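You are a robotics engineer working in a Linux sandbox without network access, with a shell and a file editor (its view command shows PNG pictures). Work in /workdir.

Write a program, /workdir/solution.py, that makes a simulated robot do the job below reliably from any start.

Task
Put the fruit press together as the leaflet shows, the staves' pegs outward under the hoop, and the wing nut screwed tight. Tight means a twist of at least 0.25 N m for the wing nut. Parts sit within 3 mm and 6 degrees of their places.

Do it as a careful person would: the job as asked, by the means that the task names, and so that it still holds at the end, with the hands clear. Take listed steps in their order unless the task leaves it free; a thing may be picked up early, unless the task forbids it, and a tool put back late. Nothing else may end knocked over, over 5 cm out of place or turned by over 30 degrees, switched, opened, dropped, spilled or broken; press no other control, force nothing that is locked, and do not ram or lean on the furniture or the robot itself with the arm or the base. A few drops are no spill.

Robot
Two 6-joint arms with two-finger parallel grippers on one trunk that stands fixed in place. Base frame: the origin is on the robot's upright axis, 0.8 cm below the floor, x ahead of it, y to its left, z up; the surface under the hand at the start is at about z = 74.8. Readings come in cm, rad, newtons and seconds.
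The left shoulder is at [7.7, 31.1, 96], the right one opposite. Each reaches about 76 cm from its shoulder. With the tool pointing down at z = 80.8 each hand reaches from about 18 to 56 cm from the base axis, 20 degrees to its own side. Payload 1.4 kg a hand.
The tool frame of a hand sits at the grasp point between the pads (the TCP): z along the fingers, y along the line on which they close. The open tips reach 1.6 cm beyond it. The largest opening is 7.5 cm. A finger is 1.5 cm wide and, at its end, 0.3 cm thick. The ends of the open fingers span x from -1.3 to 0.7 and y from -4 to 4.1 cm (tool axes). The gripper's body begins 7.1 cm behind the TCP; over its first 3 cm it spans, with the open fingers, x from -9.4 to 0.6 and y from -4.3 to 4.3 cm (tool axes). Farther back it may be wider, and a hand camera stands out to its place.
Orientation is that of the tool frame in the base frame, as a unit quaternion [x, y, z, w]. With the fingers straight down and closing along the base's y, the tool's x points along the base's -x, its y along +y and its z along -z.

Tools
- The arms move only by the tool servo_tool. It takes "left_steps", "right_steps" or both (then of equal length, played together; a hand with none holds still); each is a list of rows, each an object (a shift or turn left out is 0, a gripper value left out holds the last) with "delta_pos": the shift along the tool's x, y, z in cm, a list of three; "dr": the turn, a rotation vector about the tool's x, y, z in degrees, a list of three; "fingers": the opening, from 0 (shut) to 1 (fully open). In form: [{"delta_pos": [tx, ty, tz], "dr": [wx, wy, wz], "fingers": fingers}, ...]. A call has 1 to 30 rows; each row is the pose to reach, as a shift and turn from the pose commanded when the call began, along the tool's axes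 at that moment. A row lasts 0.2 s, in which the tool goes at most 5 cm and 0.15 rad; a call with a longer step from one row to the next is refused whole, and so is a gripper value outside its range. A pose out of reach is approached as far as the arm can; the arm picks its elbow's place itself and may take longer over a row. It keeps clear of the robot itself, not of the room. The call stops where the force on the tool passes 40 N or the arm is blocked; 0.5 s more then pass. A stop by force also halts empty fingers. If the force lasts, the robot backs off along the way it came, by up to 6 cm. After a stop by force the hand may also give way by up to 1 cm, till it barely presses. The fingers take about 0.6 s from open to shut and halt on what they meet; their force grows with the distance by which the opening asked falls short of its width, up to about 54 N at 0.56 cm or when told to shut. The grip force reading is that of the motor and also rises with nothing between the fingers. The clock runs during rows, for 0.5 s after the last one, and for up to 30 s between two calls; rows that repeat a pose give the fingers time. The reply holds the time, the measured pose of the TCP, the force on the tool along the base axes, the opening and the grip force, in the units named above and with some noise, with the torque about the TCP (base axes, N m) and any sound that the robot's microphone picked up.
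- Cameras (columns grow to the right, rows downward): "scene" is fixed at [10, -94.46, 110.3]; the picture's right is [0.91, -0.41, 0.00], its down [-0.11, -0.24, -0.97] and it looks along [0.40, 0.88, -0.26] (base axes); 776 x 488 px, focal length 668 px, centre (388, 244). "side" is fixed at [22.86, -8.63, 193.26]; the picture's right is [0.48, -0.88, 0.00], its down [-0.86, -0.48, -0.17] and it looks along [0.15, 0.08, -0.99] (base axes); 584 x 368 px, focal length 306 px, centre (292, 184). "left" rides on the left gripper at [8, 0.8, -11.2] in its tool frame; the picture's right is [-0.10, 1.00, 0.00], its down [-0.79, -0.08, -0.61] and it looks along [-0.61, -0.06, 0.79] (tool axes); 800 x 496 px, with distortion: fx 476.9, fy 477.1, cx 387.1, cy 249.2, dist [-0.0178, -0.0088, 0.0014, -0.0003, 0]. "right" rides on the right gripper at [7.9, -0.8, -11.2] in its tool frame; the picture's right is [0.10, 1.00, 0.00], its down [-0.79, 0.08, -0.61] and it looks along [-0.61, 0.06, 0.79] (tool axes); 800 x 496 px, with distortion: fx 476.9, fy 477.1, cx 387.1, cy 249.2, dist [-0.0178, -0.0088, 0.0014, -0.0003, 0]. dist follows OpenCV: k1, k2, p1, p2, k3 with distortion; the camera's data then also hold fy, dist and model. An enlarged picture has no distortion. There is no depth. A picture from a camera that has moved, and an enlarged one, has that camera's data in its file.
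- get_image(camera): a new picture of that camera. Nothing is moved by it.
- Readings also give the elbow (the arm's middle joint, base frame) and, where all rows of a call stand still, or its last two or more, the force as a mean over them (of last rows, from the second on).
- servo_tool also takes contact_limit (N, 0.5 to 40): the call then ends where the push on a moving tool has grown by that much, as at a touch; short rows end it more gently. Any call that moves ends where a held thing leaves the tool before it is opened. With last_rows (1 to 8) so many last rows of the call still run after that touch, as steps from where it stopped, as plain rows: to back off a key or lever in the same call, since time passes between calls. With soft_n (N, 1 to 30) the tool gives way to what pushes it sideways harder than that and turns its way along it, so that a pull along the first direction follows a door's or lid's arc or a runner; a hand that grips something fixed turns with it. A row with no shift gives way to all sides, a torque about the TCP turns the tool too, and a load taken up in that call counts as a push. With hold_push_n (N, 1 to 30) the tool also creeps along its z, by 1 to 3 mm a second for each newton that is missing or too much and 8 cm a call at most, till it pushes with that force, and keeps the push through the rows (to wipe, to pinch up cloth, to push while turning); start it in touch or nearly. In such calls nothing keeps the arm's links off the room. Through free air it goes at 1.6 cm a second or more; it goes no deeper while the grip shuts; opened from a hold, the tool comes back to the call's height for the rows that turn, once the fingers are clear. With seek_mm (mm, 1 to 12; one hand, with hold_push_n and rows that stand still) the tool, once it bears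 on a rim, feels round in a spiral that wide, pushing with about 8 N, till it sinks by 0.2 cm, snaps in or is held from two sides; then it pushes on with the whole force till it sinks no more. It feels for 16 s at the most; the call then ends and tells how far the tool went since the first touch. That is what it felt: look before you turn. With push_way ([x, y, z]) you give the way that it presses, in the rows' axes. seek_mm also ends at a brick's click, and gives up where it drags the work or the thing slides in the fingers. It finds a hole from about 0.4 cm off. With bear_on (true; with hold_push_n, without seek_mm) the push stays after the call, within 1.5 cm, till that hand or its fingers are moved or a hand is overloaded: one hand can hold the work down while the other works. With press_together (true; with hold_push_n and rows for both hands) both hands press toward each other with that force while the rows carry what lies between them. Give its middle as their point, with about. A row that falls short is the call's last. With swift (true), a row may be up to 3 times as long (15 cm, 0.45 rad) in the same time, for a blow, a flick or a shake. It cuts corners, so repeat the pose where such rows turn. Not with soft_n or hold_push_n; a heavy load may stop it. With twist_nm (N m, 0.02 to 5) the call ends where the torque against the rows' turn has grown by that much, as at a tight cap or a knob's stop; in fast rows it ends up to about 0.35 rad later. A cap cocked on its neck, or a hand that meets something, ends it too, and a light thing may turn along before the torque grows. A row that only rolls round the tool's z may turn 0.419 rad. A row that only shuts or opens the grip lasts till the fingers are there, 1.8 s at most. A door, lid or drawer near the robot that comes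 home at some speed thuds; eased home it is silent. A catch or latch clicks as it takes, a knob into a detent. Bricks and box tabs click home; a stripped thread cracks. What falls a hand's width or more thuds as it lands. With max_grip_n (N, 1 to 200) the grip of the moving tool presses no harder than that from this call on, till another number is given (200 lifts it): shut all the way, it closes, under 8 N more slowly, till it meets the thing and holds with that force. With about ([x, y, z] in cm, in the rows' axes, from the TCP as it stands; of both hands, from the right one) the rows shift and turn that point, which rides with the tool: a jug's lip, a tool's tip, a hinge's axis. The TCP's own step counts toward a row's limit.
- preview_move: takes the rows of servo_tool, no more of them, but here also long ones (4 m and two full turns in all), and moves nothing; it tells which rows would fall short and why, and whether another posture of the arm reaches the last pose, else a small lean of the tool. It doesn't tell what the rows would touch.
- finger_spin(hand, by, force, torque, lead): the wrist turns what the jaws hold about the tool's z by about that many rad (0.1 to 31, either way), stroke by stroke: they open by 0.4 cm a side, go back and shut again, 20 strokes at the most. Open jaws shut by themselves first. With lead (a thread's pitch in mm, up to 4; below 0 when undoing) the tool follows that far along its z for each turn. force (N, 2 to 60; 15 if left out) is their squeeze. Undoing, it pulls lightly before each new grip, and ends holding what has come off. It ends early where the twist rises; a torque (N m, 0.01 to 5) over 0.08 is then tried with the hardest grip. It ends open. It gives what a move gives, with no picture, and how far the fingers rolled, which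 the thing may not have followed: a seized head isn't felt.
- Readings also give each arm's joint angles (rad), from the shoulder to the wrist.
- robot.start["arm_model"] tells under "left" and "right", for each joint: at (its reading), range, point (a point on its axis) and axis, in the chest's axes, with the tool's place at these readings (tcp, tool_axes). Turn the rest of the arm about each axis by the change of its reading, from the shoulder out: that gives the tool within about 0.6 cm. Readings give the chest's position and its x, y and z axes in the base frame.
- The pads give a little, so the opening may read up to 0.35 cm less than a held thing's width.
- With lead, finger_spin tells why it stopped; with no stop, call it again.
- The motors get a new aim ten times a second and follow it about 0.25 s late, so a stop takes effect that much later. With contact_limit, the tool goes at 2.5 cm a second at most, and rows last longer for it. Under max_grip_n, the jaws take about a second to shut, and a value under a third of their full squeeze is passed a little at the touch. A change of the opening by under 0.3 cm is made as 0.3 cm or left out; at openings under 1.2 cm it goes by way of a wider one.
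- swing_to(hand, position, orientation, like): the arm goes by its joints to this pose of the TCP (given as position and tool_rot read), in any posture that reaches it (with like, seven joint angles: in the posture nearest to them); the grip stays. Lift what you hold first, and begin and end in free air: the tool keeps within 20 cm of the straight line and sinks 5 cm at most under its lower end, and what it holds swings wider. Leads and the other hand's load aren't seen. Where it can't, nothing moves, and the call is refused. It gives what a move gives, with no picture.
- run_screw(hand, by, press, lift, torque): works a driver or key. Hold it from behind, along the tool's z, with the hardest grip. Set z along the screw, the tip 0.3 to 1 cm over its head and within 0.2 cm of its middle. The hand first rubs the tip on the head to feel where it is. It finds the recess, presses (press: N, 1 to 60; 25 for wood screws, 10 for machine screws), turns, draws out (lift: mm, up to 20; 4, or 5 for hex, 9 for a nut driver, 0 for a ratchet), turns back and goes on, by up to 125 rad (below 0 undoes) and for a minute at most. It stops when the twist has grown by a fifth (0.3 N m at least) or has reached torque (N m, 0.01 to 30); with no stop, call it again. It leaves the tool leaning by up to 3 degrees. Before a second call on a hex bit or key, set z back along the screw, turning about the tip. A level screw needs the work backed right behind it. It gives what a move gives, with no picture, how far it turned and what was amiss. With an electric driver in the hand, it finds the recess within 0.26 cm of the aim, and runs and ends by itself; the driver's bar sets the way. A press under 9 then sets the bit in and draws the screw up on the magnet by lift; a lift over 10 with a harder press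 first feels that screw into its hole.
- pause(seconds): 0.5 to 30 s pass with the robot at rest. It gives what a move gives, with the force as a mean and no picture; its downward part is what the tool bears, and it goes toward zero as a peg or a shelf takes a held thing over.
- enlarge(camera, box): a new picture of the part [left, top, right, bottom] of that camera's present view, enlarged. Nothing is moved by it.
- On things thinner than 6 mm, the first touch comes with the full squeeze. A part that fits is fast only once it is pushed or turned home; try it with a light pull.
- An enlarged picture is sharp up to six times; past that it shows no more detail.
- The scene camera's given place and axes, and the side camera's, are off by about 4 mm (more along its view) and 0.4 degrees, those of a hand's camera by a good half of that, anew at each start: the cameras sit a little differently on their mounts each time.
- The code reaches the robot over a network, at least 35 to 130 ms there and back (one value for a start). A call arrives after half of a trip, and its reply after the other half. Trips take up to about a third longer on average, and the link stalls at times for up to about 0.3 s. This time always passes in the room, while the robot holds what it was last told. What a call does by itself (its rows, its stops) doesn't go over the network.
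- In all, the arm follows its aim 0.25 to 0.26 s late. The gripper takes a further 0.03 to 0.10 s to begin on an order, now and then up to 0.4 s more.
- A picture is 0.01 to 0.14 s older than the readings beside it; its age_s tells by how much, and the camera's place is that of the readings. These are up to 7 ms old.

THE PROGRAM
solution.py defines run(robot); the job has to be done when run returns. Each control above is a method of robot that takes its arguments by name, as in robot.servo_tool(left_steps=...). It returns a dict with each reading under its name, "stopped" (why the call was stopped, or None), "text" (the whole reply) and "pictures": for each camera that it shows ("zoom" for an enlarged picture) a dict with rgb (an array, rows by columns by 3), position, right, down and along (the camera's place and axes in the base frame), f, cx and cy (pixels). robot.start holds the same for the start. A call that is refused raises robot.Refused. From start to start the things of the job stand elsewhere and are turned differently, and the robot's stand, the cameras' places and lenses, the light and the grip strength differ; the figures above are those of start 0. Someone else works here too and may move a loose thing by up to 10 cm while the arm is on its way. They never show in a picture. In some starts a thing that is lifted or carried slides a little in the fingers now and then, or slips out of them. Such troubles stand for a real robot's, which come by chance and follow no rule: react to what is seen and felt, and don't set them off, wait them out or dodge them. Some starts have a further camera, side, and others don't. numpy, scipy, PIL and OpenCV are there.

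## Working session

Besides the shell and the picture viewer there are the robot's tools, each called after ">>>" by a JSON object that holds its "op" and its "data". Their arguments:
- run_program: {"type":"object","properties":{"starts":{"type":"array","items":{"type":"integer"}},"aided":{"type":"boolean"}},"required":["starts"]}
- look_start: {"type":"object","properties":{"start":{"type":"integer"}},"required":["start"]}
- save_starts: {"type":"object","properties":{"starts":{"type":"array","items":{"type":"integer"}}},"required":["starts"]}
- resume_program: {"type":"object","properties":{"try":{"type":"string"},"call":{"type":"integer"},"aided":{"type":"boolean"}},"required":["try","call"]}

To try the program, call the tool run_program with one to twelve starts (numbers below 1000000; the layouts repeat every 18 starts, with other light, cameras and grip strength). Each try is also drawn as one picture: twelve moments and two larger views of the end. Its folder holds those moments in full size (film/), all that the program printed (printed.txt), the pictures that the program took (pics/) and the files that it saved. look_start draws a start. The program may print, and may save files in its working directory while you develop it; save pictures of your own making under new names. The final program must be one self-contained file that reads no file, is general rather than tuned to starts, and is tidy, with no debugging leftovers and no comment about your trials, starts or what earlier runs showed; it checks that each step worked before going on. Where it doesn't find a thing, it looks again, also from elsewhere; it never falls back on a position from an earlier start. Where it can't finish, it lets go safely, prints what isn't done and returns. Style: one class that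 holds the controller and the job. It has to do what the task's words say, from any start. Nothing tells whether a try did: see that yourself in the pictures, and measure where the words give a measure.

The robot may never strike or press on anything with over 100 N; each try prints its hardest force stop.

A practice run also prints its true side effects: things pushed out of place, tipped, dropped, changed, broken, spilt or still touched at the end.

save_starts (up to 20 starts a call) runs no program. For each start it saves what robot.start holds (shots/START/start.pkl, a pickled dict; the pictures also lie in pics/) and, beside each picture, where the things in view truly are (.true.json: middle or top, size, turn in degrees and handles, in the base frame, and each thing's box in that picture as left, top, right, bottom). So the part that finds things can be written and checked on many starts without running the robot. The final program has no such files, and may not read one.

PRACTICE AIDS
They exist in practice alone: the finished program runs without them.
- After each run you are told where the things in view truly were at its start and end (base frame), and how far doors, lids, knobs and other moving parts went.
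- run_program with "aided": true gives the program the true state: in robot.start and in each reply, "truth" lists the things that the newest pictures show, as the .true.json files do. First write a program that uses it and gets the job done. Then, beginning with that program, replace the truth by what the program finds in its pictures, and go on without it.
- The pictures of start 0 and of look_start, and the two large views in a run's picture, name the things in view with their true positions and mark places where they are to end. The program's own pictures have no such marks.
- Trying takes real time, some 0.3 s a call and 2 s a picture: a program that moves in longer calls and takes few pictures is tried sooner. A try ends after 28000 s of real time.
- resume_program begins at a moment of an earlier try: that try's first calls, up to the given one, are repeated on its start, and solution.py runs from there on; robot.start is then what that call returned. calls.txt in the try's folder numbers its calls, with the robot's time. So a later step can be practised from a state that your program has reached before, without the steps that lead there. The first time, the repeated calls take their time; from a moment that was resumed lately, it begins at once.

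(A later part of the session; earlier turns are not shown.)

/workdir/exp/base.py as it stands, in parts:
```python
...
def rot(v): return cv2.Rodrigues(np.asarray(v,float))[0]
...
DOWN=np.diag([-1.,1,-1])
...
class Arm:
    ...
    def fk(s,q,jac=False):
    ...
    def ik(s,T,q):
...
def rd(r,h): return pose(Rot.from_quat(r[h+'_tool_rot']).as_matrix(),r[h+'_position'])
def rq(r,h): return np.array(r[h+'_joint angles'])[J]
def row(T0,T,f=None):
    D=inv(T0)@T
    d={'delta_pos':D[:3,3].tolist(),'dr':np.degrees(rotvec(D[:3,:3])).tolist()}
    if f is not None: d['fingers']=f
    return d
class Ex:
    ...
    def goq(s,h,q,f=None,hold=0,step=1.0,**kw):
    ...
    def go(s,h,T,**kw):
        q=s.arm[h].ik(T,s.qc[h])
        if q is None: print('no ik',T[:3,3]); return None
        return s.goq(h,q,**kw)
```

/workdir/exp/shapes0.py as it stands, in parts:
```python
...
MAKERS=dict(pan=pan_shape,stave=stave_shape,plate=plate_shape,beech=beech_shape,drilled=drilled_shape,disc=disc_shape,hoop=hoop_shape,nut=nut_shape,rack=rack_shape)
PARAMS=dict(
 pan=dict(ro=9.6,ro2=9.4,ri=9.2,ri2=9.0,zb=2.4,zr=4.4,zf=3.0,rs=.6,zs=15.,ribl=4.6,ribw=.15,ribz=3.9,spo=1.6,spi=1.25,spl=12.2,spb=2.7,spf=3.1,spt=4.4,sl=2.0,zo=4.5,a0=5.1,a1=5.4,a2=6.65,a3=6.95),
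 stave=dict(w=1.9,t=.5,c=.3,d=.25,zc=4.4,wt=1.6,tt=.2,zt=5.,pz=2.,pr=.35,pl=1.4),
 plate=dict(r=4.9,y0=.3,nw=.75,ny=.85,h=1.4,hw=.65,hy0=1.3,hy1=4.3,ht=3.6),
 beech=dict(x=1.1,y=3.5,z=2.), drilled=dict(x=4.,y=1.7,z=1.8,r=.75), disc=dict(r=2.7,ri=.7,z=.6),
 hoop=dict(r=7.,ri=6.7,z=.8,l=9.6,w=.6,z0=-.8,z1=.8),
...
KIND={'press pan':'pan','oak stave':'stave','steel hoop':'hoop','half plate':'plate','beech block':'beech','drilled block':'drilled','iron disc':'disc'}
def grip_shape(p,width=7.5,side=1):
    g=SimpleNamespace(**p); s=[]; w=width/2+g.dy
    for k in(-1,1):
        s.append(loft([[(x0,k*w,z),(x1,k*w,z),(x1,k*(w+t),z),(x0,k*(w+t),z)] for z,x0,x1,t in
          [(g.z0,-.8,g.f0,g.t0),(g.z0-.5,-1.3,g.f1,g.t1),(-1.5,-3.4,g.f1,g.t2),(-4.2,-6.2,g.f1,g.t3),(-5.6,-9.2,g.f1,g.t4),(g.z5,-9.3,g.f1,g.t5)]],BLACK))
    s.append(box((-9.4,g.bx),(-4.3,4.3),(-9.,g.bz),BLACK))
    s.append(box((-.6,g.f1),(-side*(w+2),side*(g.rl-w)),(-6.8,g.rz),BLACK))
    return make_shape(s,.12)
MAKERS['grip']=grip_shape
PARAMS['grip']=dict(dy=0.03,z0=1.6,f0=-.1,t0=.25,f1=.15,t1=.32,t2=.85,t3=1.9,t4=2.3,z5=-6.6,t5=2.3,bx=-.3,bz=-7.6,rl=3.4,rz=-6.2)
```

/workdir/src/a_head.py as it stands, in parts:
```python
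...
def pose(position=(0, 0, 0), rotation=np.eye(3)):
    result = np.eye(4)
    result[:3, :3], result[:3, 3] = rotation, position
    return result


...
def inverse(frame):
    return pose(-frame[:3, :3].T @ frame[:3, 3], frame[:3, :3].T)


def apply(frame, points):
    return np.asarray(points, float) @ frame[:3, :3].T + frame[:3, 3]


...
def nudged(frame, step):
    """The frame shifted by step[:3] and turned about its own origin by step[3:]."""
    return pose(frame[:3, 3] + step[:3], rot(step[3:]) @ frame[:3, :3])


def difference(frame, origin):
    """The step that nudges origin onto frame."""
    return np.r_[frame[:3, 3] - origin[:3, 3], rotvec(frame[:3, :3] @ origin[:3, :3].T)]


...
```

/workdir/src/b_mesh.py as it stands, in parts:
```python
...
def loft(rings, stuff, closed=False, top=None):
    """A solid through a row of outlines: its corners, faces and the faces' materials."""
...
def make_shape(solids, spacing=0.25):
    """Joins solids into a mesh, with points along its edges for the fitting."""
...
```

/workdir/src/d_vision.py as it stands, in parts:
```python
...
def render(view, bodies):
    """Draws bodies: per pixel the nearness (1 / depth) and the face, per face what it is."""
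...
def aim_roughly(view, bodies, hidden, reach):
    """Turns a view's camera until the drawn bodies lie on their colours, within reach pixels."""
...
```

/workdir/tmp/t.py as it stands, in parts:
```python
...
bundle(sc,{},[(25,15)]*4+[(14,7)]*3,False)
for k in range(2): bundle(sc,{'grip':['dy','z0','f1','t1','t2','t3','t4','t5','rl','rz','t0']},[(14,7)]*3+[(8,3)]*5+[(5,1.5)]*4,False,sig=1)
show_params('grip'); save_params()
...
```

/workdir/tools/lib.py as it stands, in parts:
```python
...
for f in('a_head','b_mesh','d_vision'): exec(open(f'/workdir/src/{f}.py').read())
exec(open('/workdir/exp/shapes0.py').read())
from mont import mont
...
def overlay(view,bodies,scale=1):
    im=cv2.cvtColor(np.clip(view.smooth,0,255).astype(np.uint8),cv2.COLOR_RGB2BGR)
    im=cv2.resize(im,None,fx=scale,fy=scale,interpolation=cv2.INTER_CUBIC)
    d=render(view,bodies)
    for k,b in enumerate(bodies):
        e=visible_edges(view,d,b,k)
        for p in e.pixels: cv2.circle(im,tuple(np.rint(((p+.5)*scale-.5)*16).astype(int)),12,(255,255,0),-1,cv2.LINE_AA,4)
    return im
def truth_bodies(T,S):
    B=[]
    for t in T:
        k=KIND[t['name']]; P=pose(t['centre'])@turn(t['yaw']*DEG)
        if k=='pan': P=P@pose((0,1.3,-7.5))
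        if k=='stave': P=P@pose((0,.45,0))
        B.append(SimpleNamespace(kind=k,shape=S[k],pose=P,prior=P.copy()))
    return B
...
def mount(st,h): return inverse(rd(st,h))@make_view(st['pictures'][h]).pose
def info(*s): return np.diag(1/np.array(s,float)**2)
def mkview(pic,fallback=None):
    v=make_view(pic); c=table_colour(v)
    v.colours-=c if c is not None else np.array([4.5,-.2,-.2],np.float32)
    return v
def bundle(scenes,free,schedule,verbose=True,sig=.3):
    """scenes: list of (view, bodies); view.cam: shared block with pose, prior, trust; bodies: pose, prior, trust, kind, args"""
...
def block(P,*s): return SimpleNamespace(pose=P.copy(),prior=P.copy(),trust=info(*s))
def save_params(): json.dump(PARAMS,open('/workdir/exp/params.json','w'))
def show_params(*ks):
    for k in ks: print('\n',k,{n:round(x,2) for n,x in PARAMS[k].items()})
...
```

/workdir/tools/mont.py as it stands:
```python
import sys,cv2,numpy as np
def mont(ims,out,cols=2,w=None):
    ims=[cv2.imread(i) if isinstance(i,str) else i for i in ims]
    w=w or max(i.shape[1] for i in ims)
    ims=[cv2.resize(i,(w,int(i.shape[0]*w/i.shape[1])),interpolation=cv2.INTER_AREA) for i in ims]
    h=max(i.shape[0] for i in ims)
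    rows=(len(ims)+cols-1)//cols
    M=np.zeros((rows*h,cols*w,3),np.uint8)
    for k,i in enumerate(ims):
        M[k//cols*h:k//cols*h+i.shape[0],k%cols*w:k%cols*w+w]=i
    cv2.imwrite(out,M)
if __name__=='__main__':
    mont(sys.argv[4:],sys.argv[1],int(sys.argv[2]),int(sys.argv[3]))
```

View /workdir/tmp/a.jpg

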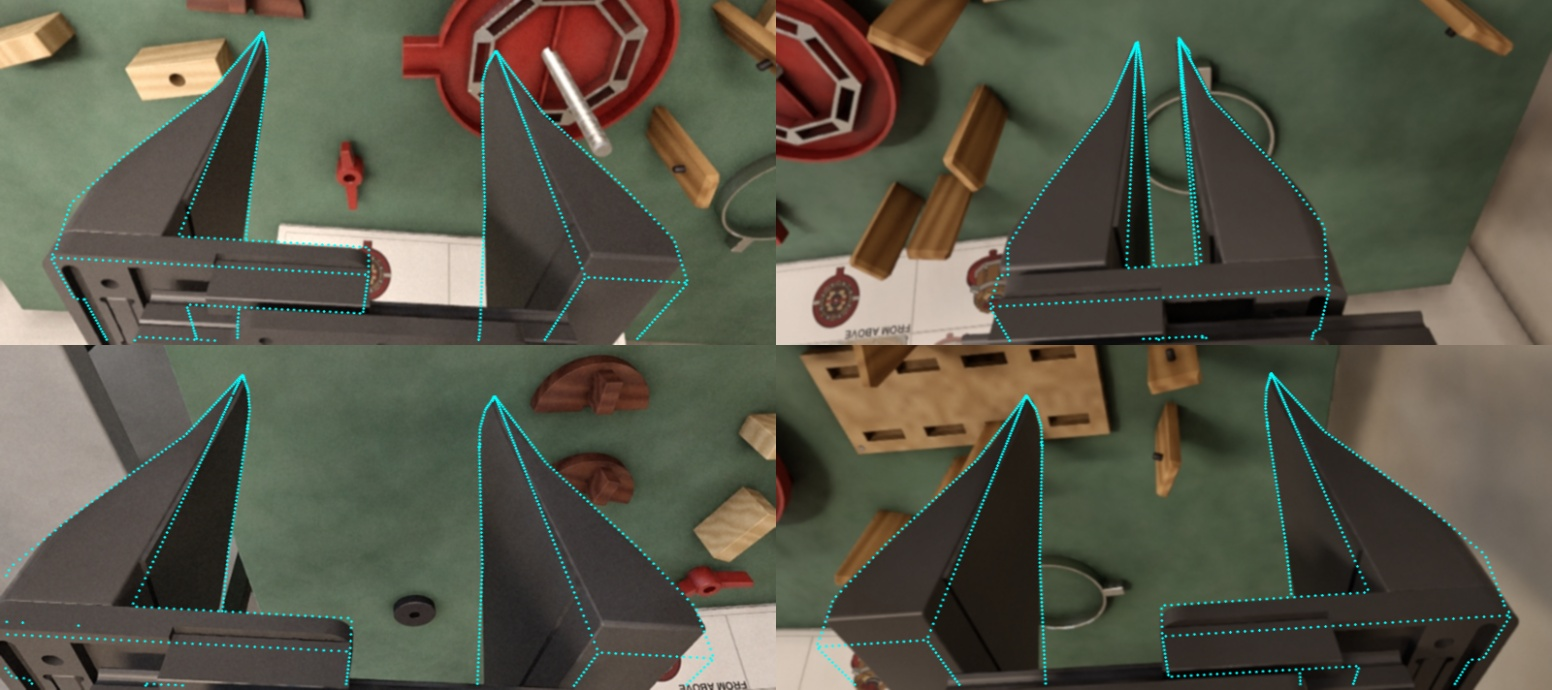

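```bash
cd /workdir; python3 - <<'E'
import json
s=open('exp/shapes0.py').read()
s=s[:s.index('def grip_shape')]+'''def grip_shape(p,width=7.5,side=1):
    g=SimpleNamespace(**p); s=[]; w=width/2+g.dy
    for k in(-1,1):
        s.append(loft([[(x0,k*w,z),(x1,k*w,z),(x1,k*(w+t),z),(x0,k*(w+t),z)] for z,x0,x1,t in
          [(g.z0,g.b0,g.f0,g.t0),(1.2,g.b1,g.f1,g.t1),(-1.,g.b2,g.f1,g.t2),(-4.6,g.b3,g.f1,g.t3),(-5.6,-9.2,g.f1,g.t4),(g.z5,-9.3,g.f1,g.t5)]],BLACK))
    s.append(box((-9.4,g.bx),(-4.3,4.3),(-9.,g.bz),BLACK))
    s.append(box((-.6,g.f1),(-side*(w+2),side*(g.rl-w)),(-7.1,g.rz),BLACK))
    return make_shape(s,.12)
MAKERS['grip']=grip_shape
PARAMS['grip']=dict(dy=0.05,z0=1.6,f0=.5,t0=.2,f1=.6,t1=.3,t2=.6,t3=1.9,t4=2.2,z5=-6.3,t5=2.2,bx=.1,bz=-7.6,rl=3.5,rz=-6.3,b0=-.9,b1=-1.4,b2=-3.,b3=-6.2)
'''
open('exp/shapes0.py','w').write(s)
E
rm exp/params.json
python3 - <<'E'
s=open('/workdir/tmp/t.py').read()
a=s.index('for k in range(2)'); b=s.index("show_params")
s=s[:a]+'''FREE={'grip':['dy','z0','f0','f1','t1','t2','t3','t4','t5','rl','rz','t0','b0','b1','b2','b3']}
C=list({id(v.cam):v.cam for v,B in sc}.values()); TR=C[0].trust
for k in range(5):
    for c in C: c.trust=TR
    bundle(sc,{},[(14,7)]*(k<2)*2+[(8,3)]*2+[(5,1.5)]*2,False)
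    m=np.mean([difference(c.pose,c.prior) for c in C],0)*[1,0,1,0,1,0]; print(m)
    for c in C: c.pose=nudged(c.pose,-m); c.trust=None
    bundle(sc,FREE,[(14,7)]*(k<2)*2+[(8,3)]*3+[(5,1.5)]*2,False)
for c in C: c.trust=TR
bundle(sc,{},[(8,3)]*2+[(5,1.5)]*4,False)
'''+s[b:]
open('/workdir/exp/fit_grip.py','w').write(s)
E
./py exp/fit_grip.py | cut -c1-400
cat > exp/fit_parts.py <<'E'
from lib import *
S={k:MAKERS[k](PARAMS[k]) for k in MAKERS}
sc=[]
for run in(10,4,9):
    st,log=pickle.load(open(f'runs/005_start{run}/log.pkl','rb'))
    B=truth_bodies(st['truth'],S)
    for b in B: b.trust=info(*([.04,.04] if b.kind not in('stave',) else [.1,.1]),.03,1e-4,1e-4,.006)
    cams={}
    for name,r in log:
        pic=list(r['pictures'].values())[0]; v=mkview(pic); v.run=run; v.name=name; v.read=v.pose.copy()
        if name in HANDS:
            g=SimpleNamespace(kind='grip',args=(7.49,1 if name=='right' else -1),rel=inverse(mount(st,name)))
            g.shape=grip_shape(PARAMS['grip'],*g.args); g.pose=v.pose@g.rel
            hid=render(v,[g]).face_at>0
            v.cam=block(v.pose,1,1,1,.06,.06,.06)
            aim_roughly(v,B,hid,90); v.cam.pose=v.pose
            sc.append((v,B+[g]))
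        else:
            if name=='press pan' and v.pose[2,3]<170 and run==10: continue
            v.cam=cams.setdefault(tuple(pic['position']),block(v.pose,.4,.4,.4,.007,.007,.007)); v.zoom=1.7
            sc.append((v,B))
bundle(sc,{},[(24,14)]*4+[(14,7)]*4)
FREE={k:list(PARAMS[k]) for k in KIND.values()}
FREE['pan'].remove('ro')
bundle(sc,FREE,[(10,5)]*3+[(8,3)]*5+[(5,1.5)]*5+[(4,1.)]*4)
show_params(*FREE); save_params()
print(np.array([v.stat[1]/max(1,v.stat[0]) for v,B in sc]).round(2))
pickle.dump([(v.run,v.name,v.read,v.pose,v.cam.H,v.stat) for v,B in sc],open('exp/cams.pkl','wb'))
pickle.dump({v.run:[(b.kind,b.pose) for b in B if b.kind!='grip'] for v,B in sc},open('exp/bodies.pkl','wb'))
mont([overlay(*(sc)[i]) for i in(0,3,17,61,90,140)],'tmp/a.jpg',2,776)
E
time ./py exp/fit_parts.py
```

```text
[-0.2    0.     0.014  0.     0.011  0.   ]
[ 0.005 -0.     0.004 -0.    -0.001  0.   ]
[-0.    -0.     0.002 -0.    -0.     0.   ]
[-0.003 -0.    -0.    -0.     0.     0.   ]
[-0.004 -0.    -0.001 -0.     0.     0.   ]

 grip {'dy': 0.06, 'z0': 1.77, 'f0': 0.44, 't0': 0.25, 'f1': 0.64, 't1': 0.23, 't2': 0.59, 't3': 2.06, 't4': 2.42, 'z5': -6.3, 't5': 2.23, 'bx': 0.1, 'bz': -7.6, 'rl': 3.39, 'rz': -6.35, 'b0': -0.61, 'b1': -1.3, 'b2': -2.79, 'b3': -5.15}
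[ 0.02   0.03   0.035  0.    -0.     0.002] [0.136 0.145 0.174 0.003 0.002 0.002] [-0.038 -0.04  -0.013 -0.001  0.    -0.002] [0.146 0.127 0.226 0.002 0.003 0.002] [0.348 0.353 0.321 0.333 0.354 0.166 0.39  0.391 0.402 0.391 0.405 0.144 0.359 0.376 0.263 0.34  0.327 0.402 0.332 0.395 0.447 0.416 0.394 0.375 0.369 0.342 0.426 0.33  0.337 0.33  0.373 0.374 0.392
 0.395 0.409 0.356 0.415 0.371 0.351 0.387 0.347 0.387 0.405 0.363 0.337 0.374 0.353 0.434 0.388 0.402 0.347 0.406]
24 14 301747 0.732 7.467 | 24 14 303300 0.766 5.986 | 24 14 303465 0.776 5.617 | 24 14 303534 0.78 5.357 | 14 7 303465 0.748 3.169 | 14 7 303424 0.753 2.874 | 14 7 303566 0.754 2.779 | 14 7 303648 0.754 2.756 | 10 5 303635 0.737 2.198 | 10 5 314135 0.737 1.896 | 10 5 340315 0.734 1.833 | 8 3 342091 0.71 1.284 | 8 3 342223 0.712 1.192 | 8 3 342075 0.713 1.153 | 8 3 341268 0.714 1.129 | 8 3 340348 0.714 1.112 | 5 1.5 340024 0.677 0.704 | 5 1.5 338619 0.68 0.647 | 5 1.5 338433 0.68 0.634 | 5 1.5 338738 0.68 0.628 | 5 1.5 341673 0.68 0.63 | 4 1.0 341457 0.655 0.492 | 4 1.0 341193 0.656 0.482 | 4 1.0 343502 0.655 0.48 | 4 1.0 343626 0.655 0.479 | 
 pan {'ro': 9.6, 'ro2': 9.36, 'ri': 9.22, 'ri2': 9.1, 'zb': 2.47, 'zr': 4.11, 'zf': 2.89, 'rs': 0.6, 'zs': 14.88, 'ribl': 4.56, 'ribw': 0.04, 'ribz': 3.87, 'spo': 1.65, 'spi': 1.36, 'spl': 12.15, 'spb': 2.47, 'spf': 2.82, 'spt': 3.86, 'sl': 1.92, 'zo': 4.3, 'a0': 4.98, 'a1': 5.31, 'a2': 6.36, 'a3': 6.69}

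 stave {'w': 1.9, 't': 0.5, 'c': -0.0, 'd': -0.0, 'zc': 4.3, 'wt': 1.65, 'tt': 0.29, 'zt': 4.84, 'pz': 1.66, 'pr': 0.33, 'pl': 1.32}

 hoop {'r': 7.04, 'ri': 6.67, 'z': 0.76, 'l': 9.56, 'w': 0.68, 'z0': -0.79, 'z1': 0.71}

 plate {'r': 4.87, 'y0': 0.25, 'nw': 0.74, 'ny': 0.73, 'h': 1.33, 'hw': 0.67, 'hy0': 1.36, 'hy1': 4.24, 'ht': 3.49}

 beech {'x': 1.08, 'y': 3.46, 'z': 1.85}

 drilled {'x': 3.97, 'y': 1.69, 'z': 1.7, 'r': 0.67}

 disc {'r': 2.69, 'ri': 0.64, 'z': 0.5}
[0.73 0.78 0.68 0.74 0.77 0.86 0.74 0.78 0.88 0.76 0.76 0.74 0.87 0.73 0.73 0.77 0.66 0.67 0.72 0.68 0.68 0.72 0.67 0.7  0.64 0.63 0.6  0.64 0.71 0.7  0.69 0.64 0.65 0.66 0.44 0.58 0.65 0.59 0.65
 0.63 0.64 0.71 0.66 0.59 0.58 0.51 0.54 0.68 0.64 0.66 0.61 0.56 0.56 0.53 0.5  0.51 0.52 0.46 0.45 0.59 0.6  0.78 0.76 0.7  0.67 0.64 0.82 0.8  0.87 0.75 0.75 0.88 0.78 0.7  0.72 0.81 0.68 0.63
 0.69 0.66 0.54 0.6  0.67 0.69 0.7  0.69 0.72 0.71 0.7  0.7  0.65 0.69 0.68 0.7  0.61 0.64 0.63 0.68 0.67 0.53 0.64 0.64 0.62 0.66 0.68 0.7  0.66 0.69 0.7  0.69 0.7  0.71 0.63 0.61 0.57 0.57 0.55
 0.55 0.6  0.53 0.59 0.6  0.53 0.58 0.81 0.6  0.71 0.76 0.69 0.75 0.78 0.85 0.72 0.76 0.86 0.57 0.76 0.77 0.8  0.74 0.72 0.67 0.66 0.67 0.72 0.75 0.74 0.74 0.75 0.74 0.77 0.67 0.68 0.7  0.72 0.72
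 0.71 0.68 0.66 0.63 0.75 0.72 0.63 0.66 0.62 0.56 0.66 0.66 0.62 0.6  0.64 0.68 0.61 0.66 0.59 0.62 0.62 0.65 0.53 0.53 0.56 0.56 0.42 0.56 0.54 0.66 0.66]
real	2m37.714s
user	2m36.953s
sys	0m1.892s
```

View /workdir/tmp/a.jpg

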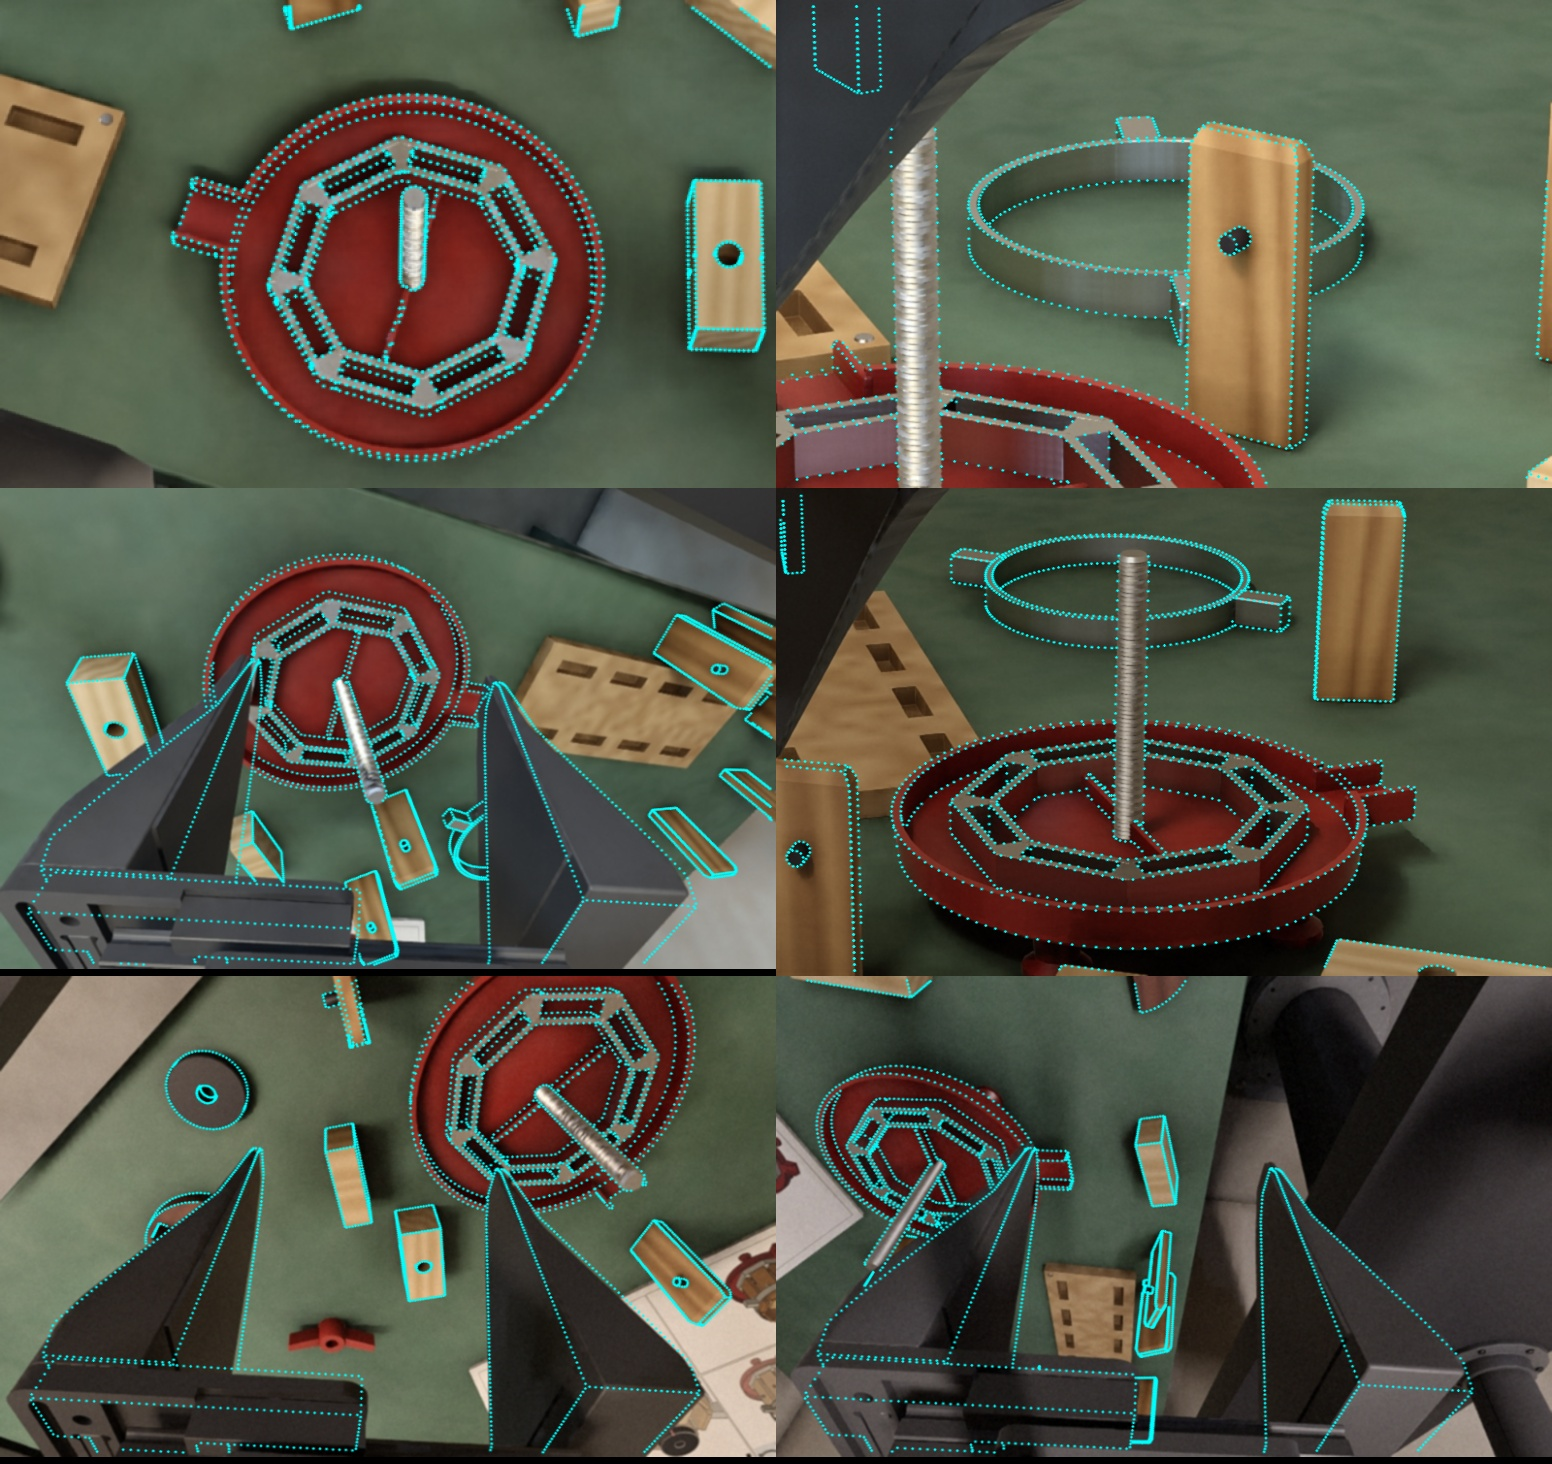

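```bash
cd /workdir; cat > exp/fit_arm.py <<'E'
from lib import *
import types
bs=types.ModuleType('b'); exec(open('exp/base.py').read(),bs.__dict__)
from scipy.optimize import least_squares
C=pickle.load(open('exp/cams.pkl','rb'))
def tau(a,q):
    T,J,A,P=a.fk(q,True)
    ms=[(1,1.47,(P[1]+P[2])/2),(2,.98,(P[2]+P[3])/2),(3,.47,(P[3]+P[4])/2),(4,.4,P[5]),(5,.7,apply(T,[-4.4,0,-10]))]
    return np.array([sum(m*9.81*np.cross(c-P[i],-UP)@A[i]/100 for k,m,c in ms if k>=i) for i in range(6)])
for run in(10,4,9):
    st,_=pickle.load(open(f'runs/005_start{run}/log.pkl','rb'))
    for h in HANDS:
        a=bs.Arm(st,h); X=mount(st,h); D=[]
        for c in C:
            if c[0]==run and c[1]==h and c[5][1]/c[5][0]>.47:
                q=a.ik(c[2]@inverse(X),a.q0)
                if q is not None: D.append((q,tau(a,q),c[2],c[3],c[4]))
        E=np.array([difference(d[3]@inverse(X),d[2]@inverse(X)) for d in D])*[1,1,1,57,57,57]
        print(run,h,len(D),'mean',E.mean(0).round(2),'sd',E.std(0).round(2))
        for name,sd in(('off',[.05]*6+[1e-6]*6+[.2]*3+[.004]*3+[1e-6]*12),('flex',[.05]*6+[.02]*6+[.2]*3+[.004]*3+[1e-6]*12),('back',[.05]*6+[.02]*6+[.2]*3+[.004]*3+[1e-6]*6+[.02]*6),('base',[.05]*6+[.02]*6+[.2]*3+[.004]*3+[.5]*3+[.01]*3+[.02]*6),('tool',[.05]*6+[.02]*6+[1]*3+[.05]*3+[.5]*3+[.01]*3+[.02]*6)):
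            sd=np.array(sd)
            def res(x):
                x=x*sd
                return np.array([difference(d[3],nudged(np.eye(4),np.r_[0,0,96,0,0,0])@nudged(np.eye(4),x[18:24])@pose((0,0,-96))@a.fk(d[0]+x[:6]+x[6:12]*d[1]+x[24:30]*np.tanh(d[1]/.05))@X@nudged(np.eye(4),x[12:18])) for d in D])*[1,1,1,57,57,57]
            s=least_squares(lambda x:np.r_[(res(x)/[.1,.1,.1,.2,.2,.2]).ravel(),x],np.zeros(30),loss='soft_l1',max_nfev=15)
            x=s.x*sd
            print('  ',name,'rms',res(s.x).std(0).round(2),*((('off',(x[:6]*57).round(1),'flex',(x[6:12]*57).round(2),'bl',(x[24:]*57).round(2),'\n      mount',x[12:15].round(2),(x[15:18]*57).round(2),'base',x[18:21].round(2),(x[21:24]*57).round(2))) if name=='tool' else ()))
E
./py exp/fit_arm.py
```

```text
10 left 22 mean [-0.18  0.27 -0.12  0.73 -0.06  2.2 ] sd [0.1  0.18 0.11 0.73 0.8  0.32]
   off rms [0.09 0.08 0.15 0.25 0.21 0.18]
   flex rms [0.1  0.09 0.1  0.19 0.15 0.18]
   back rms [0.09 0.09 0.1  0.19 0.14 0.18]
   base rms [0.06 0.07 0.04 0.07 0.12 0.17]
   tool rms [0.06 0.07 0.04 0.07 0.12 0.17] off [ 0.4  0.1  0.1 -0.9  0.7  1.6] flex [-0.    0.04  0.1   0.45  0.7   0.  ] bl [0.   0.02 0.02 0.06 0.07 0.04] 
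      mount [-0.1  -0.12 -0.14] [-0.05  0.69 -1.08] base [-0.04  0.21 -0.09] [-0.09 -1.04  0.04]
10 right 23 mean [ 0.41 -0.72 -0.38 -2.82  2.57 -0.11] sd [0.39 0.6  0.42 1.5  1.14 0.22]
   off rms [0.16 0.42 0.27 0.29 0.42 0.18]
   flex rms [0.12 0.43 0.22 0.41 0.32 0.19]
   back rms [0.14 0.43 0.21 0.41 0.31 0.19]
   base rms [0.04 0.05 0.05 0.08 0.15 0.15]
   tool rms [0.04 0.05 0.05 0.08 0.15 0.15] off [-0.2  0.4  0.2  3.3  0.9  0.3] flex [0.   0.02 0.15 0.43 1.2  0.  ] bl [ 0.    0.07  0.04  0.14 -0.09  0.03] 
      mount [0.26 0.08 0.07] [-0.13  0.15 -0.03] base [ 1.62  0.09 -0.12] [ 0.4  -1.22  0.4 ]
4 left 24 mean [ 0.2   0.21 -0.78  0.78  0.82 -0.42] sd [0.18 0.29 0.16 0.54 0.28 0.2 ]
   off rms [0.1  0.11 0.09 0.17 0.21 0.17]
   flex rms [0.08 0.09 0.09 0.13 0.15 0.16]
   back rms [0.08 0.09 0.09 0.12 0.15 0.17]
   base rms [0.06 0.06 0.04 0.09 0.13 0.15]
   tool rms [0.06 0.06 0.04 0.08 0.13 0.15] off [-0.4 -0.3  0.1  0.8 -0.5 -0.4] flex [0.   0.04 0.04 0.64 0.35 0.  ] bl [-0.   -0.05  0.02 -0.01  0.08  0.07] 
      mount [ 0.14 -0.27  0.38] [0.05 0.05 0.26] base [ 0.37 -0.01 -0.32] [ 0.13 -0.29 -0.2 ]
4 right 24 mean [-0.47  0.76 -0.04  0.99 -2.35  4.34] sd [0.4  0.32 0.26 1.08 1.98 0.53]
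   off rms [0.18 0.33 0.31 0.46 0.49 0.28]
   flex rms [0.17 0.38 0.19 0.53 0.45 0.27]
   back rms [0.17 0.38 0.19 0.53 0.45 0.28]
   base rms [0.06 0.06 0.05 0.13 0.09 0.17]
   tool rms [0.06 0.06 0.05 0.13 0.09 0.17] off [-0.2  0.4 -0.4 -3.2 -1.8 -3.3] flex [-0.    0.03  0.11  0.28  0.14  0.  ] bl [-0.    0.06 -0.06  0.14  0.12  0.01] 
      mount [-0.31  0.01  0.06] [ 0.33  1.06 -1.43] base [-1.08  0.16 -0.21] [-0.15 -0.93 -0.36]
9 left 23 mean [-0.24 -0.01 -0.33 -1.61  1.08  1.8 ] sd [0.12 0.12 0.31 0.36 0.45 0.51]
   off rms [0.12 0.09 0.23 0.18 0.19 0.2 ]
   flex rms [0.14 0.1  0.18 0.15 0.15 0.2 ]
   back rms [0.14 0.1  0.18 0.14 0.16 0.2 ]
   base rms [0.05 0.07 0.05 0.09 0.1  0.17]
   tool rms [0.05 0.07 0.05 0.09 0.1  0.17] off [-0.2 -0.1 -0.7 -0.7 -1.9  1.3] flex [0.   0.04 0.11 0.27 0.3  0.01] bl [ 0.   -0.01 -0.1   0.16 -0.    0.14] 
      mount [-0.07 -0.05  0.18] [ 0.16  0.58 -0.94] base [-0.16  0.42 -0.53] [ 0.4  -0.59  0.16]
9 right 24 mean [-0.45  0.63  0.63  0.22 -4.12  0.23] sd [0.32 0.52 0.29 1.17 0.28 0.43]
   off rms [0.21 0.28 0.29 0.35 0.27 0.21]
   flex rms [0.2  0.31 0.17 0.41 0.24 0.2 ]
   back rms [0.2  0.31 0.17 0.41 0.24 0.2 ]
   base rms [0.06 0.05 0.05 0.1  0.09 0.16]
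   tool rms [0.06 0.05 0.04 0.1  0.08 0.16] off [ 0.9 -0.1  0.7 -3.7  2.  -0. ] flex [ 0.    0.05 -0.05  0.32  0.19 -0.  ] bl [-0.   -0.02  0.11 -0.15  0.05 -0.01] 
      mount [ 0.1   0.29 -0.28] [-0.    0.25 -0.06] base [-1.25  0.18 -0.01] [ 0.26 -0.75 -0.29]
```

```bash
cd /workdir; cat > exp/e5.py <<'E'
exec(open('/workdir/exp/e2.py').read().split('def run')[0])
def run(robot):
    e=Ex(robot); h='right'; a=e.arm[h]; log=[]
    def qm(): return a.ik(rd(e.r,h),rq(e.r,h))
    e.goq('left',np.array([-.5,-.3,1.95,1.3,1.57,0]))
    log.append(robot.enlarge(camera='scene',box=[503,240,632,321]))
    log.append(robot.enlarge(camera='scene',box=[375,345,504,426]))
    log.append(robot.enlarge(camera='scene',box=[540,135,669,216]))
    # the nut from close by
    for j6 in(-1.6,0,1.6):
        R=rot([0,0,j6])@DOWN
        e.go(h,pose(R,np.array([41.5,-39.5,88])+R[:,0]*3),hold=3); log.append(robot.get_image(camera=h))
    e.go(h,pose(DOWN,[36,-30,98]))
    e.go(h,pose(rot([0,-.55,0])@DOWN,[55,-12,100]),hold=3); log.append(robot.get_image(camera=h))
    log.append(robot.enlarge(camera=h,box=[250,0,600,217]))
    pickle.dump((robot.start,log),open('log.pkl','wb'))
    band=np.array([8,22,13,20,9,14])*1e-3
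    for P in([38,-25,88],[50,-30,86]):
        T=pose(rot([0,0,1.])@DOWN,P); qt=a.ik(T,e.qc[h]); Tu=T.copy(); Tu[2,3]+=1.2; qu=a.ik(Tu,qt)
        d=np.where(qt-qu>-1e-3,1,-1); qb=qt-d*np.maximum(np.abs(qt-qu),band*.8)
        print('dirs',(qt-qu)*1000)
        bias=np.zeros(6); e.goq(h,qu)
        for k in range(7):
            T0=a.fk(e.qc[h]); qs=[qb-d*band+bias]*4+[qb+(qt-qb)*s+d*band+bias for s in(.33,.67,1,1,1,1,1)]
            e.r=robot.servo_tool(right_steps=[row(T0,a.fk(q)) for q in qs]); e.qc[h]=qs[-1]
            err=qm()-qt; print(k,'dq',(err*1000).round(1),'dp',(rd(e.r,h)[:3,3]-P).round(2),e.r['right_mean force'])
            if k<3: bias-=err
        e.r=robot.pause(seconds=2); print('  pause',(rd(e.r,h)[:3,3]-P).round(2))
        for k in range(1,7):
            Td=T.copy(); Td[2,3]-=.25*k
            e.goq(h,a.ik(Td,qt)+d*band+bias,hold=1); print('  down',(rd(e.r,h)[:3,3]-Td[:3,3]).round(2),e.r['right_contact_force'])
    T=a.fk(e.qc[h]); print(e.r['right_position'],T[:3,3],e.r['t'])
    e.r=robot.swing_to(hand=h,position=T[:3,3].tolist(),orientation=Rot.from_matrix(T[:3,:3]).as_quat().tolist(),like=e.r['right_joint angles']); print(e.r['right_position'],e.r['t'],e.r['stopped'])
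    T[2,3]+=3; q=a.ik(T,qt)
    e.r=robot.swing_to(hand=h,position=T[:3,3].tolist(),orientation=Rot.from_matrix(T[:3,:3]).as_quat().tolist(),like=e.r['right_joint angles']); print(e.r['right_position'],e.r['t'],(qm()-q)*1000)
    e.qc[h]=q
    for s in(1,-1,1,-1):
        e.goq(h,q+s*np.array([1,-1,1,-1,1,1])*.06,hold=6); print((qm()-e.qc[h])*1000)
    print(robot.preview_move(right_steps=[{'delta_pos':[0,0,-5]},{'delta_pos':[0,0,-40]}]))
E
cat exp/base.py exp/e5.py > solution.py
```

```text
(no output)
```

>>> {"op": "run_program", "data": {"starts": [9], "aided": true}}

```text
start 9: the program ran to its end; ended at 91 s after 51 calls; force stops 0; side effects: none; picture: runs/009_start9/film.png
truly, at the start (base frame, cm): press pan middle [47.6, -7.5, 82.2], turned -82.0 degrees; oak stave middle [27.6, 2.1, 79.7], turned 81.0 degrees; oak stave middle [56.0, 7.6, 79.7], turned -1.0 degrees; oak stave middle [57.5, 18.6, 79.7], turned 90.0 degrees; oak stave middle [47.9, 15.2, 79.7], turned 88.0 degrees; oak stave middle [40.2, 43.4, 79.7], turned -146.0 degrees; oak stave middle [25.0, 36.6, 79.7], turned -161.0 degrees; oak stave middle [26.7, 8.5, 79.7], turned 37.0 degrees; oak stave middle [41.0, 37.8, 79.7], turned -36.0 degrees; steel hoop middle [54.0, 33.9, 75.5], turned 101.0 degrees; half plate middle [31.4, -28.4, 76.5], turned 107.0 degrees; beech block middle [40.1, -30.7, 76.7], turned 170.0 degrees; half plate middle [43.3, -50.5, 76.5], turned -45.0 degrees; beech block middle [29.1, -10.6, 76.7], turned -161.0 degrees; drilled block middle [51.4, -24.3, 76.5], turned 180.0 degrees; iron disc middle [56.9, -33.3, 75.3], turned 15.0 degrees
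truly, at the end (base frame, cm): press pan middle [47.6, -7.5, 82.2], turned -82.0 degrees; oak stave middle [27.6, 2.1, 79.7], turned 81.0 degrees; oak stave middle [56.0, 7.6, 79.7], turned -1.0 degrees; oak stave middle [57.5, 18.6, 79.7], turned 90.0 degrees; oak stave middle [47.9, 15.2, 79.7], turned 88.0 degrees; oak stave middle [40.2, 43.4, 79.7], turned -146.0 degrees; oak stave middle [25.0, 36.6, 79.7], turned -161.0 degrees; oak stave middle [26.7, 8.5, 79.7], turned 37.0 degrees; oak stave middle [41.0, 37.8, 79.7], turned -36.0 degrees; steel hoop middle [54.0, 33.9, 75.5], turned 101.0 degrees; half plate middle [31.4, -28.4, 76.5], turned 107.0 degrees; beech block middle [40.1, -30.7, 76.7], turned 170.0 degrees; half plate middle [43.3, -50.5, 76.5], turned -45.0 degrees; beech block middle [29.1, -10.6, 76.7], turned -161.0 degrees; drilled block middle [51.4, -24.3, 76.5], turned 180.0 degrees; iron disc middle [56.9, -33.3, 75.3], turned 15.0 degrees
one, 'text': 'right hand would fall short: row 2 (row 2: joint 4 at its end (1 is at the shoulder); short by 34.1 cm and 0.0 rad; no clear posture reaches the last pose from here)', 'right hand would fall short': 'row 2 (row 2: joint 4 at its end (1 is at the shoulder); short by 34.1 cm and 0.0 rad; no clear posture reaches the last pose from here)', 'truth': [{'name': 'press pan', 'centre': [47.6, -7.5, 82.2], 'size': [19.2, 21.8, 15.0], 'yaw': -82.0, 'tilt': 0, 'foot_top_z': [74.7, 89.7]}, {'name': 'oak stave', 'centre': [27.6, 2.1, 79.7], 'size': [3.8, 1.9, 10.0], 'yaw': 81.0, 'tilt': 0, 'foot_top_z': [74.7, 84.7]}, {'name': 'oak stave', 'centre': [56.0, 7.6, 79.7], 'size': [3.8, 1.9, 10.0], 'yaw': -1.0, 'tilt': 0, 'foot_top_z': [74.7, 84.7]}, {'name': 'oak stave', 'centre': [57.5, 18.6, 79.7], 'size':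 [3.8, 1.9, 10.0], 'yaw': 90.0, 'tilt': 0, 'foot_top_z': [74.7, 84.7]}, {'name': 'oak stave', 'centre': [47.9, 15.2, 79.7], 'size': [3.8, 1.9, 10.0], 'yaw': 88.0, 'tilt': 0, 'foot_top_z': [74.7, 84.7]}, {'name': 'oak stave', 'centre': [40.2, 43.4, 79.7], 'size': [3.8, 1.9, 10.0], 'yaw': -146.0, 'tilt': 0, 'foot_top_z': [74.7, 84.7]}, {'name': 'oak stave', 'centre': [25.0, 36.6, 79.7], 'size': [3.8, 1.9, 10.0], 'yaw': -161.0, 'tilt': 0, 'foot_top_z': [74.7, 84.7]}, {'name': 'oak stave', 'centre': [26.7, 8.5, 79.7], 'size': [3.8, 1.9, 10.0], 'yaw': 37.0, 'tilt': 0, 'foot_top_z': [74.7, 84.7]}, {'name': 'oak stave', 'centre': [41.0, 37.8, 79.7], 'size': [3.8, 1.9, 10.0], 'yaw': -36.0, 'tilt': 0, 'foot_top_z': [74.7, 84.7]}, {'name': 'steel hoop', 'centre': [54.0, 33.9, 75.5], 'size': [19.2, 14.0, 1.6], 'yaw': 101.0, 'tilt': 0, 'foot_top_z': [74.7, 76.3]}, {'name': 'half plate', 'centre': [31.4, -28.4, 76.5], 'size': [9.8, 4.6, 3.6], 'yaw': 107.0, 'tilt': 0, 'foot_top_z': [74.7, 78.3]}, {'name': 'beech block', 'centre': [40.1, -30.7, 76.7], 'size': [2.2, 7.0, 4.0], 'yaw': 170.0, 'tilt': 0, 'foot_top_z': [74.7, 78.7]}, {'name': 'half plate', 'centre': [43.3, -50.5, 76.5], 'size': [9.8, 4.6, 3.6], 'yaw': -45.0, 'tilt': 0, 'foot_top_z': [74.7, 78.3]}, {'name': 'beech block', 'centre': [29.1, -10.6, 76.7], 'size': [2.2, 7.0, 4.0], 'yaw': -161.0, 'tilt': 0, 'foot_top_z': [74.7, 78.7]}, {'name': 'drilled block', 'centre': [51.4, -24.3, 76.5], 'size': [8.0, 3.4, 3.6], 'yaw': 180.0, 'tilt': 0, 'foot_top_z': [74.7, 78.3]}, {'name': 'iron disc', 'centre': [56.9, -33.3, 75.3], 'size': [5.4, 5.4, 1.2], 'yaw': 15.0, 'tilt': 0, 'foot_top_z': [74.7, 75.9]}], 'pictures': {}}
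```

```bash
cd /workdir; R=$(ls -d runs/*_start9 | tail -1); echo $R; head -24 $R/printed.txt; python3 tools/mont.py tmp/a.jpg 2 776 $(ls $R/pics/*.png | sed -n '5,6p;8,9p;11,12p')
```

```text
runs/009_start9
dirs [ -0.     14.415  29.987 -44.401  -0.      0.   ]
0 dq [ -2.7  -2.2   7.2 -10.4   4.8  -1.6] dp [ 0.07 -0.16 -0.1 ] [0.18, -0.75, 2.17]
1 dq [  3.    4.5 -12.6  11.1  -3.4   1.4] dp [0.07 0.18 0.15] [0.5, -0.64, 2.34]
2 dq [-0.6 -2.8  6.8 -9.8 -1.5 -2.1] dp [ 0.04  0.01 -0.09] [0.62, -0.78, 2.06]
3 dq [ 2.8  1.8 -4.8  7.8 -2.9  2.2] dp [-0.08  0.13  0.06] [0.62, -0.55, 2.42]
4 dq [-0.7  1.5  0.4  1.  -3.4  0.4] dp [-0.06  0.02 -0.06] [0.46, -0.33, 2.65]
5 dq [ 1.4  0.1 -2.5  2.8 -1.9  4.3] dp [-0.02  0.09  0.05] [0.39, -0.79, 2.04]
6 dq [ 3.2 -0.  -0.2  0.7 -1.9  4.3] dp [-0.05  0.14  0.  ] [0.31, -0.94, 2.58]
  pause [-0.05  0.14  0.  ]
  down [0.02 0.16 0.05] [1.6, -0.5, 2.1]
  down [0.   0.13 0.06] [-0.3, -1.6, 2.6]
  down [0.05 0.15 0.09] [0.1, -1.1, 2.7]
  down [-0.04  0.14  0.11] [0.8, -1.0, 1.4]
  down [-0.01  0.13  0.05] [1.2, -0.5, 2.6]
  down [-0.05  0.12  0.05] [0.2, -1.1, 2.1]
dirs [ -0.      7.496  34.61  -42.105  -0.      0.   ]
0 dq [ 2.9 -1.3 -1.4 -6.3  0.4  5.8] dp [0.18 0.15 0.07] [0.22, -0.44, 1.61]
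1 dq [-0.9 -0.8 -0.   4.4  1.6 -6.9] dp [-0.07 -0.09  0.05] [-1.15, -0.76, 1.54]
2 dq [-0.8  0.   3.2 -5.1 -0.8  0.3] dp [ 0.03 -0.02 -0.09] [0.05, -0.57, 1.73]
3 dq [ -3.9   6.8 -17.3   8.7  -0.8  -2.8] dp [ 0.21 -0.15  0.12] [0.37, -0.83, 2.52]
4 dq [ 0.2  5.4 -7.5  0.3 -0.8 -1.4] dp [ 0.15  0.03 -0.06] [-0.13, -0.45, 1.8]
5 dq [-1.   3.5 -5.3  2.6 -1.8  4.6] dp [ 0.03  0.   -0.03] [1.3, -0.42, 2.12]
6 dq [ -0.2   4.9 -16.9   8.4  -1.6   1. ] dp [0.21 0.04 0.19] [0.62, -0.56, 1.76]
  pause [0.21 0.04 0.19]
```

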